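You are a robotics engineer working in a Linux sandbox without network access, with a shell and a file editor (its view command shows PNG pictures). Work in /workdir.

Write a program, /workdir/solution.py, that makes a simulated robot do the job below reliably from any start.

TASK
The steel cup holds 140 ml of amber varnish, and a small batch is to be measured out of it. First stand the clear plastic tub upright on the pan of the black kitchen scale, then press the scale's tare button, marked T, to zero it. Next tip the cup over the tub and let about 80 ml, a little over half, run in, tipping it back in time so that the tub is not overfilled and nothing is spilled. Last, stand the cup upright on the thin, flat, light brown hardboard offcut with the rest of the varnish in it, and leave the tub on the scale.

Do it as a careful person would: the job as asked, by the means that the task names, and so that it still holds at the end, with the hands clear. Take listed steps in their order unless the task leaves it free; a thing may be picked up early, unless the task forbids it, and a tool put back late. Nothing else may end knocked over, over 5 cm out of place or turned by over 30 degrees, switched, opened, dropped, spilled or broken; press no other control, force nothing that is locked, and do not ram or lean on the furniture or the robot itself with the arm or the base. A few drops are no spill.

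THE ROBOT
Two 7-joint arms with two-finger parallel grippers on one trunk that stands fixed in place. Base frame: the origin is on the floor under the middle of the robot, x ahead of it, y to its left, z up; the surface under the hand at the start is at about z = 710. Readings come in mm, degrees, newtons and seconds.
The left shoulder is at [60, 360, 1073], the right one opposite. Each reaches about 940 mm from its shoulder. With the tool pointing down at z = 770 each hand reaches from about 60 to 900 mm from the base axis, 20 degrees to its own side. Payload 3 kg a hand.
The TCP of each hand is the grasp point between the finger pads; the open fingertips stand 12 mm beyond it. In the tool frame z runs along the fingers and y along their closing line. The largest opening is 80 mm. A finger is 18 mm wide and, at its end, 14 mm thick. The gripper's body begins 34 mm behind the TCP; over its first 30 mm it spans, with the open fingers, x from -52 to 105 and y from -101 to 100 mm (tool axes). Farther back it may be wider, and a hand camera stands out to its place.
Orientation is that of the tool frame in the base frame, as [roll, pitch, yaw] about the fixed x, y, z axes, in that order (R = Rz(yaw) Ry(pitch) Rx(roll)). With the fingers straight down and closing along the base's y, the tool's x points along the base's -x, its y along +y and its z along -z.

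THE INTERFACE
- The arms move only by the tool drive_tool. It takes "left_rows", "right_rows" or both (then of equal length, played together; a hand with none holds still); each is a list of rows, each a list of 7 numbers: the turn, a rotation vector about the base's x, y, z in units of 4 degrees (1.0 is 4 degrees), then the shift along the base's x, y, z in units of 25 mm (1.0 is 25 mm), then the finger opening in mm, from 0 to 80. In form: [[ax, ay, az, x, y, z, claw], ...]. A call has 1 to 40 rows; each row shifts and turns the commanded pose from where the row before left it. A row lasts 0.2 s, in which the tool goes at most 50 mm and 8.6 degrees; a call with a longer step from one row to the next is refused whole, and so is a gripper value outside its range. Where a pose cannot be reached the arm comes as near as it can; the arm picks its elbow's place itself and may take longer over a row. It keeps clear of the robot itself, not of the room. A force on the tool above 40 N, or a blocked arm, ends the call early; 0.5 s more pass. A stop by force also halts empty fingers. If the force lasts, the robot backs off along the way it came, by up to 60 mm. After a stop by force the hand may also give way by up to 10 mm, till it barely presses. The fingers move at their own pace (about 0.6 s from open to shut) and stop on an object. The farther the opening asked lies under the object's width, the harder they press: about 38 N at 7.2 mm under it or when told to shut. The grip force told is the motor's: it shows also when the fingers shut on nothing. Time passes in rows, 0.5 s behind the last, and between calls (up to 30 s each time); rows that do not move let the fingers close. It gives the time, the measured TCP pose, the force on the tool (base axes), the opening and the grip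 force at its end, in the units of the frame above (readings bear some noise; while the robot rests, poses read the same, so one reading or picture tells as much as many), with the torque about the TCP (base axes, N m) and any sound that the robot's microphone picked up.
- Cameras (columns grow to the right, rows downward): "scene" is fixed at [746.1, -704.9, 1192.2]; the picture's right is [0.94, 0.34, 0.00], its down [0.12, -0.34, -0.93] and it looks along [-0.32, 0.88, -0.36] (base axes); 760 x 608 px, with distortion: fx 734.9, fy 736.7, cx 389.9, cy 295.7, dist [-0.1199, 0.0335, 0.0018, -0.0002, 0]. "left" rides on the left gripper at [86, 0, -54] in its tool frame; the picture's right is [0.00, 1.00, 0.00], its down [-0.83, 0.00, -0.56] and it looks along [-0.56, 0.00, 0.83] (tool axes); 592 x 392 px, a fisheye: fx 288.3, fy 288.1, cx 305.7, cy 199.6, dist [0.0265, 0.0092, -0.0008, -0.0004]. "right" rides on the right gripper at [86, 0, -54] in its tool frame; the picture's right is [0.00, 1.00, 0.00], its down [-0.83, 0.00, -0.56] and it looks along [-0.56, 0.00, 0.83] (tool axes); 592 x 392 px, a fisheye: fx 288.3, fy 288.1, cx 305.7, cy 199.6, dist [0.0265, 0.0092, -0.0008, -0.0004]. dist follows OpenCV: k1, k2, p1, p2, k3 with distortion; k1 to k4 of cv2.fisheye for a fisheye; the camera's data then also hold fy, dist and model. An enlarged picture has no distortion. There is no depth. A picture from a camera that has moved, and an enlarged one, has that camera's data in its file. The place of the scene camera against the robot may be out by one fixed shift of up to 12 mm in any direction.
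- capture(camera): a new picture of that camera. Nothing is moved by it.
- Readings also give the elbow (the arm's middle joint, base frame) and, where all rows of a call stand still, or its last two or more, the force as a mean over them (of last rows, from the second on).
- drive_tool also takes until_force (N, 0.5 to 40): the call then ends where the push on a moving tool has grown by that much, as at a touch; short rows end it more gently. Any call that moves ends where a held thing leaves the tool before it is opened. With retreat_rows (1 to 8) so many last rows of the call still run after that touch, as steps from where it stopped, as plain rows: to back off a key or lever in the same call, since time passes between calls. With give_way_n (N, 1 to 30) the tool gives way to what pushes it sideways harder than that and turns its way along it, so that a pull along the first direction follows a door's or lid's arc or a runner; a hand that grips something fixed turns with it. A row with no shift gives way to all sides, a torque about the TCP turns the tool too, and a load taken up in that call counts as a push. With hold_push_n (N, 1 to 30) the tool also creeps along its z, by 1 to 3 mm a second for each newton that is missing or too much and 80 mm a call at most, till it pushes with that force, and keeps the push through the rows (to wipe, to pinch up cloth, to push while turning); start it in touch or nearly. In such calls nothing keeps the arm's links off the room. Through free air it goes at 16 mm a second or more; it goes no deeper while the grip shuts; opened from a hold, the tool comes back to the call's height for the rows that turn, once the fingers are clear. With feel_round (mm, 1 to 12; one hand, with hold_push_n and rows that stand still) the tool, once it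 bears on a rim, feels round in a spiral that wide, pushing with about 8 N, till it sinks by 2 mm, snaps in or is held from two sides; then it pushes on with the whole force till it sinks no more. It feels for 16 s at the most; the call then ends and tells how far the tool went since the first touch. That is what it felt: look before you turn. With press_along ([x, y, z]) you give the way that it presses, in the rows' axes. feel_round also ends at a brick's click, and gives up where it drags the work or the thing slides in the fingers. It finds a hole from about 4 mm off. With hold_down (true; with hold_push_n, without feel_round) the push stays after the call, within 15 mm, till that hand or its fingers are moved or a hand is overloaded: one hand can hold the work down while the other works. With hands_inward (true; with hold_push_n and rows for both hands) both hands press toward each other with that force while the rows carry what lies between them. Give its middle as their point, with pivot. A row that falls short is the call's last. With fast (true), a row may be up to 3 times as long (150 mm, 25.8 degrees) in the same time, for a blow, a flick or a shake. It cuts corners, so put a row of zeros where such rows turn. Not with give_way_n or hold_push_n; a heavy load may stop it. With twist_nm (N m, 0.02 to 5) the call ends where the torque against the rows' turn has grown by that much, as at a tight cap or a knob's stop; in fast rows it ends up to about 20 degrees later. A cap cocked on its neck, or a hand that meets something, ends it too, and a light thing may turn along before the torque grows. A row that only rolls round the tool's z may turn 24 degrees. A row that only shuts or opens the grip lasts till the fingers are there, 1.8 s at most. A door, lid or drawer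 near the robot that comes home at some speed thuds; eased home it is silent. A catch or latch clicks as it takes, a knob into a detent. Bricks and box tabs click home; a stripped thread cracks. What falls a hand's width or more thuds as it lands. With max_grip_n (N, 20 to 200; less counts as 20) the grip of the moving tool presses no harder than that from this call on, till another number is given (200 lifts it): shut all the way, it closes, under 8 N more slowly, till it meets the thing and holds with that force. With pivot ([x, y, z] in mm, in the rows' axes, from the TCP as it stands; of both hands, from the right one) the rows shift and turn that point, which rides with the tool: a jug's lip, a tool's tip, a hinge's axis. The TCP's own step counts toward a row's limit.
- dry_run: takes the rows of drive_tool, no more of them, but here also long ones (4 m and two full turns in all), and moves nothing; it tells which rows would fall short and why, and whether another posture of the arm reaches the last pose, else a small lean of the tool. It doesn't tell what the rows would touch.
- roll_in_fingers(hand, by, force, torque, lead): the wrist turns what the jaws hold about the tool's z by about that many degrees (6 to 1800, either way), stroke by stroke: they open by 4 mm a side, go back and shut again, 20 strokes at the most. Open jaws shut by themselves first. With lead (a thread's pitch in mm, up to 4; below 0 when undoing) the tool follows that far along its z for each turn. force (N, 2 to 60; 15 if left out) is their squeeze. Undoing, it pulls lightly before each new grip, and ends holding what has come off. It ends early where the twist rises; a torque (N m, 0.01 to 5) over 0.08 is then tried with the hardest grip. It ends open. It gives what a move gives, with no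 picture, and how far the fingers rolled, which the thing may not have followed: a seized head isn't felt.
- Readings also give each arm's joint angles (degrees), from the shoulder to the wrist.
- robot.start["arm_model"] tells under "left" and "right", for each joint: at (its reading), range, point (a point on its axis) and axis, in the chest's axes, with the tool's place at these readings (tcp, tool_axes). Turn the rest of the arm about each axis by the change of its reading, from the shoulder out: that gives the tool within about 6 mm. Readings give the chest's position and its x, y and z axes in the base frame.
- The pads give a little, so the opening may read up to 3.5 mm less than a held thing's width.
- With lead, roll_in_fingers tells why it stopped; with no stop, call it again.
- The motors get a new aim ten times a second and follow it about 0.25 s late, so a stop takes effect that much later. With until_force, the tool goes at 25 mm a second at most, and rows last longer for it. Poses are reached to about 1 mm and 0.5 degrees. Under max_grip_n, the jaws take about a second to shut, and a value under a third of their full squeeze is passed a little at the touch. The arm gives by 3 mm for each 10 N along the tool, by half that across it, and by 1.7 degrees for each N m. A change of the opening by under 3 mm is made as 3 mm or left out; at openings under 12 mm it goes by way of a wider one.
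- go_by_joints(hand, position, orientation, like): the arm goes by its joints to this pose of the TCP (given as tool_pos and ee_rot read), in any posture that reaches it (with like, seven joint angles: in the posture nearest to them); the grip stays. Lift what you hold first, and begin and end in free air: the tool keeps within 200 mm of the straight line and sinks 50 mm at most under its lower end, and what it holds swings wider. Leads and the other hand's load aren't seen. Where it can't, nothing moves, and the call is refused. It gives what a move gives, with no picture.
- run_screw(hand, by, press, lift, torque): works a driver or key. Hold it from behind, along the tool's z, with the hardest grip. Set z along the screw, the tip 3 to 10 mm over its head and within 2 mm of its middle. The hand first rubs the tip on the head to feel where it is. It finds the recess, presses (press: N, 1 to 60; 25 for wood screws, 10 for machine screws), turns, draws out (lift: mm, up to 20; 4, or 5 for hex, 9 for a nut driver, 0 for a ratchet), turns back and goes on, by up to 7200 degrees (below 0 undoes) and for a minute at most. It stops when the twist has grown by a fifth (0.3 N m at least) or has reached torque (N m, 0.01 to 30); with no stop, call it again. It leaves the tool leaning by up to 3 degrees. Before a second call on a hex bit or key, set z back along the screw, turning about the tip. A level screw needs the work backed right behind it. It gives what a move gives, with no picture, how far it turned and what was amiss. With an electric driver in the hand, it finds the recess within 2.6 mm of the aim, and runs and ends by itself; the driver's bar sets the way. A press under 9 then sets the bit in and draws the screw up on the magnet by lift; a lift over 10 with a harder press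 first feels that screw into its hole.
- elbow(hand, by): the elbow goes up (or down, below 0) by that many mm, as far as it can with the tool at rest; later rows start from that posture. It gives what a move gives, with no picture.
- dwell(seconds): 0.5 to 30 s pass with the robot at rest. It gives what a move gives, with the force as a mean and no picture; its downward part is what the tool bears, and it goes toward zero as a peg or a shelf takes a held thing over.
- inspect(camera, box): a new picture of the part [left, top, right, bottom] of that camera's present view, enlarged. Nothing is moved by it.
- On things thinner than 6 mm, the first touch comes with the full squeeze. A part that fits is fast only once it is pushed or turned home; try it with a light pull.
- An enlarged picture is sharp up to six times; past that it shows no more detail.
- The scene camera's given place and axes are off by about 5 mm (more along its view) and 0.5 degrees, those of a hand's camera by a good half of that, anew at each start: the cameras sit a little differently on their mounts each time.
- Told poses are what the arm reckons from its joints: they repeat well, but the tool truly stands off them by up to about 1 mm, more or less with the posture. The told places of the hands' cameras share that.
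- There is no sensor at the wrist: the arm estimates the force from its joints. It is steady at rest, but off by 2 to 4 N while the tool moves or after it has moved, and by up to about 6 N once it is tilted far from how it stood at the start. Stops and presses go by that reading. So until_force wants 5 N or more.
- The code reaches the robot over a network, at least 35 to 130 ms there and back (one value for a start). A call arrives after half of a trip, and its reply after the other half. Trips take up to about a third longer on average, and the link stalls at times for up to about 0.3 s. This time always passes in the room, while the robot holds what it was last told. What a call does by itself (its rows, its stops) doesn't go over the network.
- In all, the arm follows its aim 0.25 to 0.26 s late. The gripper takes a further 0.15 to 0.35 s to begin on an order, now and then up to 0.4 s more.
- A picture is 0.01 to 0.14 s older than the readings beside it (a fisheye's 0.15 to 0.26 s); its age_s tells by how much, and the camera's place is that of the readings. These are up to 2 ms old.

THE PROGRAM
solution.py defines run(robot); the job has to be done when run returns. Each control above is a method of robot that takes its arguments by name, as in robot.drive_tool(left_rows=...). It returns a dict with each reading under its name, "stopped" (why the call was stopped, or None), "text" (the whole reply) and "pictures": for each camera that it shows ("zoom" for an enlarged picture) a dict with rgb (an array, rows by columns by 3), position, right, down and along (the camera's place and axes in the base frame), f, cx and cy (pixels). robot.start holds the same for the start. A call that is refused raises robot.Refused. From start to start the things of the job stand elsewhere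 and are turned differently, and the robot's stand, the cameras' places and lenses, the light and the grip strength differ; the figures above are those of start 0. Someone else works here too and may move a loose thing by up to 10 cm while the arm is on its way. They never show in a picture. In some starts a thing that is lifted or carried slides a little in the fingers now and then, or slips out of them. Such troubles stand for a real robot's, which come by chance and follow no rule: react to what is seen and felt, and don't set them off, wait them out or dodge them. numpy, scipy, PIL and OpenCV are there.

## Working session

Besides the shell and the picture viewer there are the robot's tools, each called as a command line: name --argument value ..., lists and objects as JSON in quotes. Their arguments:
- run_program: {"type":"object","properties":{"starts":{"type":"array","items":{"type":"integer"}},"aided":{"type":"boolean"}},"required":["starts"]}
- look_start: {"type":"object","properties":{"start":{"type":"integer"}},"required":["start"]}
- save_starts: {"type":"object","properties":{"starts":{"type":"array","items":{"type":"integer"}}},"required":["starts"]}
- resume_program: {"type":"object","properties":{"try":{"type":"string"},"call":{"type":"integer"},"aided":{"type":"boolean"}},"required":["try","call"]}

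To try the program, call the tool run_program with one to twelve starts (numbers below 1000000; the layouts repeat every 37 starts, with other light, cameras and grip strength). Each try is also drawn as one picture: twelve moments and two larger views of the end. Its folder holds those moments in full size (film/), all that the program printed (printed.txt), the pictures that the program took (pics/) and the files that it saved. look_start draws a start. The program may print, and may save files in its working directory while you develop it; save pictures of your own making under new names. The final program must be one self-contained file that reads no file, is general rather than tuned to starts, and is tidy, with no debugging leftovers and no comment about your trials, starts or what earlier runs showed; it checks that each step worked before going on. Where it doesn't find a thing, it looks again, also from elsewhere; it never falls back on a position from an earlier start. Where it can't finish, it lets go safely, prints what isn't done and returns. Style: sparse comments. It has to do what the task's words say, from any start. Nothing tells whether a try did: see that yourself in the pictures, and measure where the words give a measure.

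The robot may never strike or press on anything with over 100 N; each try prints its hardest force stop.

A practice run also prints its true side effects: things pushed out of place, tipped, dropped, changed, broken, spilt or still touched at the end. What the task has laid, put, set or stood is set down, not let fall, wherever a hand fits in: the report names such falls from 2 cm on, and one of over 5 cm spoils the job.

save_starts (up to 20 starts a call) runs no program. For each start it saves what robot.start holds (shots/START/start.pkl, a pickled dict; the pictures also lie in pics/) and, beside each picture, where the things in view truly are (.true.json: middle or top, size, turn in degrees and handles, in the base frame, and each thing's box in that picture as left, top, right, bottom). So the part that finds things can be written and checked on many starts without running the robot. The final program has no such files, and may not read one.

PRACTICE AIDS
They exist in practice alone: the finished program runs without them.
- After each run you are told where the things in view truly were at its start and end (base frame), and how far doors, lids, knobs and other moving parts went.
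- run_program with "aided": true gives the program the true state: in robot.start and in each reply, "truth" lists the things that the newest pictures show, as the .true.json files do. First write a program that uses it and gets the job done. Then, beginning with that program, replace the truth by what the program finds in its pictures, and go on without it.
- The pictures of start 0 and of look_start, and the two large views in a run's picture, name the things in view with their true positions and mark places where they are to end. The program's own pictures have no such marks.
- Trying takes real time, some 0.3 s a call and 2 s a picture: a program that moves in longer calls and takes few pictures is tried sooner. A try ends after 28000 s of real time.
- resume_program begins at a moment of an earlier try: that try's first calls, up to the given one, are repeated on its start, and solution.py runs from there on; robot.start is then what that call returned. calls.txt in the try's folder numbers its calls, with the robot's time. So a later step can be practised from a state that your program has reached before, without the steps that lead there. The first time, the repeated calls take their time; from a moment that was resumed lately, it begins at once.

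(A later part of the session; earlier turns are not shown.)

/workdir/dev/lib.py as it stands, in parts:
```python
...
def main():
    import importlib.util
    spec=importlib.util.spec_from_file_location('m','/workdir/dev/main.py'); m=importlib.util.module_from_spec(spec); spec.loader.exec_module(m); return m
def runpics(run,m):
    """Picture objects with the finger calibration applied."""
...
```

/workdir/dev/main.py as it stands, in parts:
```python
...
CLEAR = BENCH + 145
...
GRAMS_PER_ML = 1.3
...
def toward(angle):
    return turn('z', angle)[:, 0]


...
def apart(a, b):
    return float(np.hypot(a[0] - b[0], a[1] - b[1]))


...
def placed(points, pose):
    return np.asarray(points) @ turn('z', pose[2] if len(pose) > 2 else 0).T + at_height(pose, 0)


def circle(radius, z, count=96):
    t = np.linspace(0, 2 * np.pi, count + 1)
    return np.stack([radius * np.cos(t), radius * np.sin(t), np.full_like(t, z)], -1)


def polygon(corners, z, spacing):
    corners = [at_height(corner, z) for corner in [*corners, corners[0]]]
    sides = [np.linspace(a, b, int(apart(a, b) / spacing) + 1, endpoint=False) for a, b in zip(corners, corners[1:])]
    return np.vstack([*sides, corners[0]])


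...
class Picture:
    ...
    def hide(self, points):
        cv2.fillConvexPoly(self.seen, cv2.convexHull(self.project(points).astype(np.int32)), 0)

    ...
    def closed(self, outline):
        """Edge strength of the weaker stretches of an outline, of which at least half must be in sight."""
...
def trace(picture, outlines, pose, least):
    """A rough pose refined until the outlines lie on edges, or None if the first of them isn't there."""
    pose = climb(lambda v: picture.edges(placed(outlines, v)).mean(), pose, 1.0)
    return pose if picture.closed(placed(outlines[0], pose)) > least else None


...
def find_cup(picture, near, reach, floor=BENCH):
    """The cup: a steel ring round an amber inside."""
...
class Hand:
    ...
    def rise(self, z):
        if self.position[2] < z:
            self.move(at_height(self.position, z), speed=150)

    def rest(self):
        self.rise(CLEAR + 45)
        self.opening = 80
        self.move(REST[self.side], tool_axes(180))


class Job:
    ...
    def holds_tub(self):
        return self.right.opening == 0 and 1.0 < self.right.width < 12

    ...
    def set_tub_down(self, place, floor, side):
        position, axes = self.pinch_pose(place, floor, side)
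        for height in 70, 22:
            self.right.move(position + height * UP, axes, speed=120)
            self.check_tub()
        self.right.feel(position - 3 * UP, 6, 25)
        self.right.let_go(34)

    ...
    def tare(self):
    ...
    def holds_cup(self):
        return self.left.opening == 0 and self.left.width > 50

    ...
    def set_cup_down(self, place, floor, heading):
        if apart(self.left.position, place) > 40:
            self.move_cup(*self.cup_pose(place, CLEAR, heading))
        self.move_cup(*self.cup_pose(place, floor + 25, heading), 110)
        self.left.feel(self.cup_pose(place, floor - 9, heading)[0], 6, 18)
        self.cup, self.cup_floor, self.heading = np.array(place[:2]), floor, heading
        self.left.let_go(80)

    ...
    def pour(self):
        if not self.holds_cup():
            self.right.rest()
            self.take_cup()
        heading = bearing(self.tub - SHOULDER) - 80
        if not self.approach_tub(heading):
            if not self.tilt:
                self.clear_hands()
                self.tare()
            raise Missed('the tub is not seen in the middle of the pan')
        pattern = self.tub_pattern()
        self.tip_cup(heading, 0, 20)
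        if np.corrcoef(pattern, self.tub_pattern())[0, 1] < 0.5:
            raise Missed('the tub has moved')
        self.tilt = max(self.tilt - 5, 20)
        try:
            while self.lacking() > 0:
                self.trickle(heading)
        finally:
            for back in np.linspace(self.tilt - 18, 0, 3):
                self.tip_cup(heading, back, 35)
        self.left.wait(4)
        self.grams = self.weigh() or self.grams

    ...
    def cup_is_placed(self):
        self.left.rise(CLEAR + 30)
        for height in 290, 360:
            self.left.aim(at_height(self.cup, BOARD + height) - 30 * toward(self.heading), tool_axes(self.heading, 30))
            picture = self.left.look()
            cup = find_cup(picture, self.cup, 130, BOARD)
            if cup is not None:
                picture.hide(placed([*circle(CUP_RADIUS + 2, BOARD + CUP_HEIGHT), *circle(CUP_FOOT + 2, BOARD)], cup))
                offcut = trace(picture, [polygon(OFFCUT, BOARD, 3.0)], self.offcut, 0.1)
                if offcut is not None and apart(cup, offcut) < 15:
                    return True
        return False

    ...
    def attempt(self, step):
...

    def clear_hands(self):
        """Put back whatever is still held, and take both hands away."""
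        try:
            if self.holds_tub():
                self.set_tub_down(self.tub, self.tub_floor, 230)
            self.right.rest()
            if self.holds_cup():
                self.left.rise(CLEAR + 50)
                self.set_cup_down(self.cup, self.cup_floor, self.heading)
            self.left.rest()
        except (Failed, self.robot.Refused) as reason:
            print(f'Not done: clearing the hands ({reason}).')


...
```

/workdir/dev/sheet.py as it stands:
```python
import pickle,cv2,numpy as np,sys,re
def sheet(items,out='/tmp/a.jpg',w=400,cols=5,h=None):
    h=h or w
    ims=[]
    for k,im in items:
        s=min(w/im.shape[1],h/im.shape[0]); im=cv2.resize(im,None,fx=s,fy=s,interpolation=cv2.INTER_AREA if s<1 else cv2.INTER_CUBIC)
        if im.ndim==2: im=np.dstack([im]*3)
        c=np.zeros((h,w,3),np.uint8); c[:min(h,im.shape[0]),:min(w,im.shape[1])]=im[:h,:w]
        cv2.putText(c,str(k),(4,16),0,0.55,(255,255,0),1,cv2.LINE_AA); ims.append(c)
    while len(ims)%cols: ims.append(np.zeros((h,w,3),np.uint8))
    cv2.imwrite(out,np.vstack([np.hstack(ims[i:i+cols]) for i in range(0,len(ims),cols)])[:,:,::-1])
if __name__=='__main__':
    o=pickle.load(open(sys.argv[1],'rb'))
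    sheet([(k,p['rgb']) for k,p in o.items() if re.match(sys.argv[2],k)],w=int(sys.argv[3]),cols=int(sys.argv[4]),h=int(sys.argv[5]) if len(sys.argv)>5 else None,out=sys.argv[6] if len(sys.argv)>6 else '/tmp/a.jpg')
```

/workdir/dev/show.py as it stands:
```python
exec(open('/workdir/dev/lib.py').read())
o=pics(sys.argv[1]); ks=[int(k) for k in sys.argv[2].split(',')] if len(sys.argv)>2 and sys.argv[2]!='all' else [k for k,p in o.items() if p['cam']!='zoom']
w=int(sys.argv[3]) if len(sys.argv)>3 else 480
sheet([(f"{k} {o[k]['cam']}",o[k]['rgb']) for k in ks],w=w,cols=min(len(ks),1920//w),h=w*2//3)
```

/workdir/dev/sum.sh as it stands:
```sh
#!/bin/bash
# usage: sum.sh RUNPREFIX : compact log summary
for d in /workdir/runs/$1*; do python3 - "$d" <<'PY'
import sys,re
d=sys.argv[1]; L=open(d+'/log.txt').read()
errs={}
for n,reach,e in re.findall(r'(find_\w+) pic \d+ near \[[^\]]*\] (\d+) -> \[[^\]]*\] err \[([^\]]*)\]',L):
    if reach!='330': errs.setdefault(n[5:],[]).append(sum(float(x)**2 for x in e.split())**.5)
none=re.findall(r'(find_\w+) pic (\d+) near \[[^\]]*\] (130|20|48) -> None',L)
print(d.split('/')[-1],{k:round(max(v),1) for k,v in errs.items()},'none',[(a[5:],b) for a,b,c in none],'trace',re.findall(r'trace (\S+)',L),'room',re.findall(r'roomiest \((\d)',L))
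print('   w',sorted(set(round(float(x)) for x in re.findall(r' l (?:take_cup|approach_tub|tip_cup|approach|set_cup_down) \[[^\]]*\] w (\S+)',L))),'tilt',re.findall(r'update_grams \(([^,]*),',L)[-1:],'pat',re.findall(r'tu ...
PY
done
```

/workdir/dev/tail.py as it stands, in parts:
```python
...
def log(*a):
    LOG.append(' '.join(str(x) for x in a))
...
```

```bash
cd /workdir; python3 - <<'E'
p='/workdir/dev/main.py'; s=open(p).read()
i=s.index("    def clear_hands(self):")
s=s[:i]+'''    def work(self, steps):
        """Do the named steps in their order; tells whether all were done."""
        for number, step in enumerate(steps.values()):
            try:
                self.attempt(step)
            except (Failed, self.robot.Refused) as reason:
                print(f"Not done: {', '.join(list(steps)[number:])} ({reason}).")
                return False
        return True

    def clear_hands(self):
        """Put back whatever is still held, and take both hands away."""
        if self.holds_tub():
            self.set_tub_down(self.tub, self.tub_floor, 230)
        self.right.rest()
        if self.holds_cup():
            self.left.rise(CLEAR + 50)
            self.set_cup_down(self.cup, self.cup_floor, self.heading)
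        self.left.rest()


def run(robot):
    job = Job(robot)
    done = job.work({'finding the things': job.survey,
                     'standing the tub on the scale': job.stand_tub,
                     'zeroing the scale': job.tare,
                     'pouring the varnish': job.pour,
                     'standing the cup on the offcut': job.stand_cup})
    if job.work({'clearing the hands': job.clear_hands}) and done:
        print(f'Done: the tub holds {job.grams} g, about {job.grams / GRAMS_PER_ML:.0f} ml.')
'''
open(p,'w').write(s)
import ast,re,collections
t=ast.parse(s); names=collections.Counter(re.findall(r'\w+',s))
defs=[n.name for n in ast.walk(t) if isinstance(n,(ast.FunctionDef,ast.ClassDef))]+[x.id for n in t.body if isinstance(n,ast.Assign) for x in ast.walk(n.targets[0]) if isinstance(x,ast.Name)]+[a.asname or a.name for n in t.body if isinstance(n,(ast.Import,ast.ImportFrom)) for a in n.names]
print([d for d in defs if names[d]<2])
E
python3 dev/show.py 025_start70 14 900; grep -n "cup_is_placed" -B3 runs/025_start70/log.txt | tail -5 | cut -c1-150
```

```text
[]
192-  216.9 l rise [338.0, 91.0, 884.4] w 79.8 F [0.1, 0.3, -0.6] q [ 26  -6  19 159   4  27  76] 
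193:  218.7 l cup_is_placed [401.5, 134.3, 914.0] w 79.8 F [-0.4, 0.1, 0.4] q [ 20   1   4 143  31  57  37] 
194-find_cup pic 14 near [338.   90.6] 130 -> [337.8  89.3] err [0.8 0.3]
195-trace 0.15 0.1
196:cup_is_placed True
```

View /tmp/a.jpg

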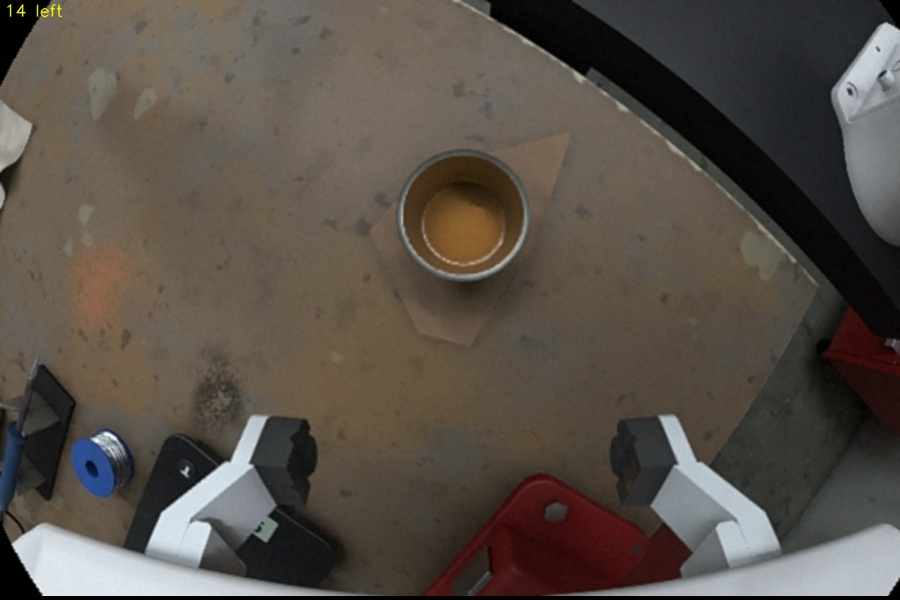

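```bash
cd /workdir; cat > /tmp/d.py <<'E'
exec(open('/workdir/dev/lib.py').read())
import re
m=main(); rng=np.random.default_rng(1); pos=[];neg=[]
for d in sorted(glob.glob('/workdir/runs/02[2-5]*')):
    run=d.split('/')[-1]; L=open(d+'/log.txt').read(); P=runpics(run,m); p=P[max(P)]
    off=np.array(re.findall(r'find_offcut pic \d+ near \[[^\]]*\] 130 -> \[([^\]]*)\]',L)[-1].split(),float)
    cup=m.find_cup(p,off,130,m.BOARD)
    p.hide(m.placed([*m.circle(38,m.BOARD+62.5),*m.circle(30,m.BOARD)],cup))
    out=[m.polygon(m.OFFCUT,m.BOARD,3.0)]
    q=m.trace(p,out,off,-9); pos.append(round(float(p.closed(m.placed(out[0],q))),2))
    for _ in range(25):
        s=off+[*(rng.uniform(25,100)*m.toward(rng.uniform(0,360))[:2]),rng.uniform(-30,30)]
        q=m.trace(p,out,s,-9)
        if m.apart(q,s)<15: neg.append(round(float(p.closed(m.placed(out[0],q))),2))
print(sorted(pos)); print(len(neg),sorted(neg)[-15:])
E
python3 /tmp/d.py
```

```text
[0.15, 0.19, 0.22, 0.26, 0.26, 0.27, 0.28, 0.29, 0.29, 0.32, 0.33, 0.34, 0.34, 0.37, 0.38, 0.39, 0.4, 0.41, 0.41, 0.43, 0.44, 0.47, 0.52]
495 [0.02, 0.02, 0.02, 0.02, 0.02, 0.02, 0.02, 0.02, 0.03, 0.03, 0.03, 0.04, 0.04, 0.07, 0.11]
```

```bash
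cd /workdir; sed -i 's/self.offcut, 0.1)/self.offcut, 0.08)/' dev/main.py; cat > dev/t_paths.py <<'E'
_ap, _pat, _tr, _n = Job.approach_tub, Job.tub_pattern, Job.update_grams, {'a': 0, 'p': 0, 's': 0}
def approach_tub(self, heading):
    _n['a'] += 1; x = _ap(self, heading)
    return x and _n['a'] != 2
def tub_pattern(self):
    _n['p'] += 1; x = _pat(self)
    return np.random.permutation(x) if _n['p'] == 2 else x
def update_grams(self):
    x = _tr(self)
    if self.grams > 40 and not _n['s']:
        _n['s'] = 1; self.cup_width += 3
    return x
Job.approach_tub, Job.tub_pattern, Job.update_grams = approach_tub, tub_pattern, update_grams
E
cat dev/main.py dev/tail.py dev/t_paths.py > solution.py
```

```text
(no output)
```

run_program --starts '[40]' --aided true

```text
start 40: the program ran to its end; ended at 377 s after 280 calls; force stops 0; side effects: none; picture: runs/032_start40/film.png
truly, at the start (base frame, mm): clear plastic tub middle [574.0, -195.0, 732.0], turned -29.0 degrees; kitchen scale pan top [718.0, 120.0, 728.0], turned -90.0 degrees; kitchen scale tare button middle [614.0, 65.0, 729.0], slid to -0.0 (shut 0.0, open 2.0); steel varnish cup middle [459.0, 32.0, 742.0], turned 90.0 degrees; hardboard offcut middle [306.0, 173.0, 712.0], turned -5.0 degrees; lid middle [900.0, 110.0, 829.0], turned -90.0 degrees; kitchen scale middle [700.0, 120.0, 719.0], turned -90.0 degrees; vice jaw middle [532.0, 400.0, 780.0], slid to 0.0 (shut 0.0, open 80.0); soldering station switch middle [743.0, -262.0, 744.0], turned to -22.0 degrees (shut -22.0, open 22.0); soldering iron middle [727.0, -105.0, 752.0], turned 180.0 degrees; cotton rag middle [573.0, -383.0, 715.0], its own corners [[658.0, -283.0, 711.0], [481.0, -289.0, 714.0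], [482.0, -481.0, 713.0], [664.0, -479.0, 712.0]], 87% lying open; reel of solder middle [685.0, -15.0, 725.0], turned 180.0 degrees; soldering iron rest middle [740.0, -105.0, 737.0], turned 180.0 degrees; paint brush middle [780.0, 360.0, 718.0], turned -177.0 degrees; tin of insulating varnish middle [900.0, 110.0, 768.0], turned -90.0 degrees; soldering station middle [820.0, -230.0, 752.0], turned 180.0 degrees
truly, at the end (base frame, mm): clear plastic tub middle [716.0, 117.0, 750.0], turned -47.0 degrees; kitchen scale pan top [718.0, 120.0, 728.0], turned -90.0 degrees; kitchen scale tare button middle [614.0, 65.0, 729.0], slid to -0.0 (shut 0.0, open 2.0); steel varnish cup middle [300.0, 182.0, 745.0], turned 87.0 degrees; hardboard offcut middle [306.0, 173.0, 712.0], turned -5.0 degrees; vice jaw middle [532.0, 400.0, 780.0], slid to 0.0 (shut 0.0, open 80.0); vice screw bar middle [532.0, 475.0, 756.0], turned to 0.0 degrees (shut 0.0, open 200.0); cotton rag middle [573.0, -383.0, 715.0], its own corners [[658.0, -283.0, 711.0], [481.0, -289.0, 714.0], [482.0, -481.0, 713.0], [664.0, -479.0, 712.0]], 87% lying open; red test prod middle [655.0, -460.0, 718.0], turned 180.0 degrees; wire brush middle [548.0, -689.0, 724.0], turned -94.0 degrees; growler switch middle [668.0, -696.0, 744.0], turned to -22.0 degrees (shut -22.0, open 22.0)
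truly, parts that move: kitchen scale tare button slides from 0 (shut) to 2 (open) mm: -0 at the start, -0 to 1.6 on the way, -0 at the end; vice jaw slides from 0 (shut) to 80 (open) mm: 0 at the start, 0 to 0 on the way, 0 at the end; soldering station switch turns from -22 (shut) to 22 (open) degrees: -22 at the start, -22 to -22 on the way, -22 at the end; vice screw bar turns from 0 (shut) to 200 (open) degrees: 0 at the start, 0 to 0 on the way, 0 at the end; growler switch turns from -22 (shut) to 22 (open) degrees: -22 at the start, -22 to -22 on the way, -22 at the end
MISSED: the tub has moved
MISSED: the tub is not seen in the middle of the pan
MISSED: the cup has slid in the fingers
MISSED: the cup has slid in the fingers
Done: the tub holds 92 g, about 71 ml.
```

```bash
cd /workdir; bash dev/sum.sh 032; grep "update_grams\|MISSED\|weigh (-" runs/032*/log.txt | cut -c1-80 | tr '\n' ';' | sed 's/update_grams//g'
```

```text
032_start40 {'scale': 2.7, 'tub': 0.6, 'tub_on_pan': 4.0, 'cup': 1.6, 'offcut': 1.2} none [] trace ['0.01', '0.67', '0.67', '0.6', '0.54', '0.3', '0.31', '0.66', '0.77', '0.35', '0.44', '0.26'] room ['0', '0', '4', '0', '0', '0', '0', '0', '0', '0', '0', '0']
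   w [64, 80] tilt ['64.8'] pat ['0.95', '0.96', '0.93'] unread 0 ['MISSED the tub has moved', 'MISSED the tub is not seen in the middle of the pan', 'MISSED the cup has slid in the fingers', 'MISSED the cup has slid in the fingers']
MISSED the tub has moved;MISSED the tub is not seen in the middle of the pan; (20.0, 0, 0, 101, 168, 202.4); (24.0, 0, 0, 94, 157, 205.1); (28.0, 0, 0, 92, 145, 207.9); (32.0, 0, 0, 92, 133, 210.5); (36.0, 0, 0, 92, 122, 213.2); (40.0, 5, 5, 87, 115, 216.0); (44.0, 15, 10, 77, 114, 218.6); (48.0, 27, 12, 65, 114, 221.4); (48.0, 32, 5, 60, 119, 223.0); (52.0, 41, 9, 51, 116, 225.8);MISSED the cup has slid in the fingers;MISSED the cup has slid in the fingers; (47.0, 45, 0, 47, 135, 286.9); (50.9, 46, 1, 46, 125, 289.5); (54.8, 53, 7, 39, 120, 292.1); (54.8, 56, 3, 36, 123, 293.7); (57.8, 63, 7, 29, 122, 296.3); (57.8, 67, 4, 25, 126, 297.9); (59.8, 71, 4, 21, 124, 300.3); (59.8, 73, 2, 19, 126, 301.9); (61.4, 77, 4, 15, 125, 304.3); (61.4, 78, 1, 14, 126, 305.9); (62.6, 81, 3, 11, 126, 308.2); (62.6, 83, 2, 9, 128, 309.8); (62.6, 84, 1, 8, 129, 311.4); (63.2, 86, 2, 6, 129, 313.9); (63.2, 87, 1, 5, 130, 315.5); (63.2, 88, 1, 4, 131, 317.1); (63.2, 88, 0, 4, 131, 318.6); (63.8, 89, 1, 3, 130, 321.0); (63.8, 89, 0, 3, 130, 322.6); (64.2, 90, 1, 2, 130, 325.0); (64.2, 90, 0, 2, 130, 326.6); (64.8, 91, 1, 1, 129, 329.0); (64.8, 92, 1, 0, 130, 335.6);
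```

```bash
cd /workdir; python3 - <<'E'
p='/workdir/dev/main.py'; s=open(p).read()
a='''                self.clear_hands()
                self.tare()
'''
assert s.count(a)==1
s=s.replace(a,'''                self.attempt(self.clear_hands)
                self.attempt(self.tare)
''')
open(p,'w').write(s)
E
cp dev/main.py dev/main_v5.py; cp dev/main.py solution.py; python3 -c "import solution"; rm -rf __pycache__; awk 'length>120' solution.py; grep -n "#" solution.py
```

```text
20:# The batch is a little over half of what the cup holds, but never far from 80 ml.
23:# A tipped cup keeps this much for each degree short of the tilt that empties it.
28:# The cup is gripped this far under its rim, on the taper, which wedges it if it slides.
30:# The offcut's corners, about its middle.
32:# Places on the scale, from the middle of its display; x points to the pan.
37:# In tool axes: the camera, edges of an open finger, and the underside of the hand with a margin.
51:# The display's digits 0 to 9: nine rows of six ink levels each.
392:            # A wide turn goes by way of the middle of the wrist's range.
465:    # Looking
549:    # The tub
640:    # The cup
713:    # Pouring
845:    # The whole
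```

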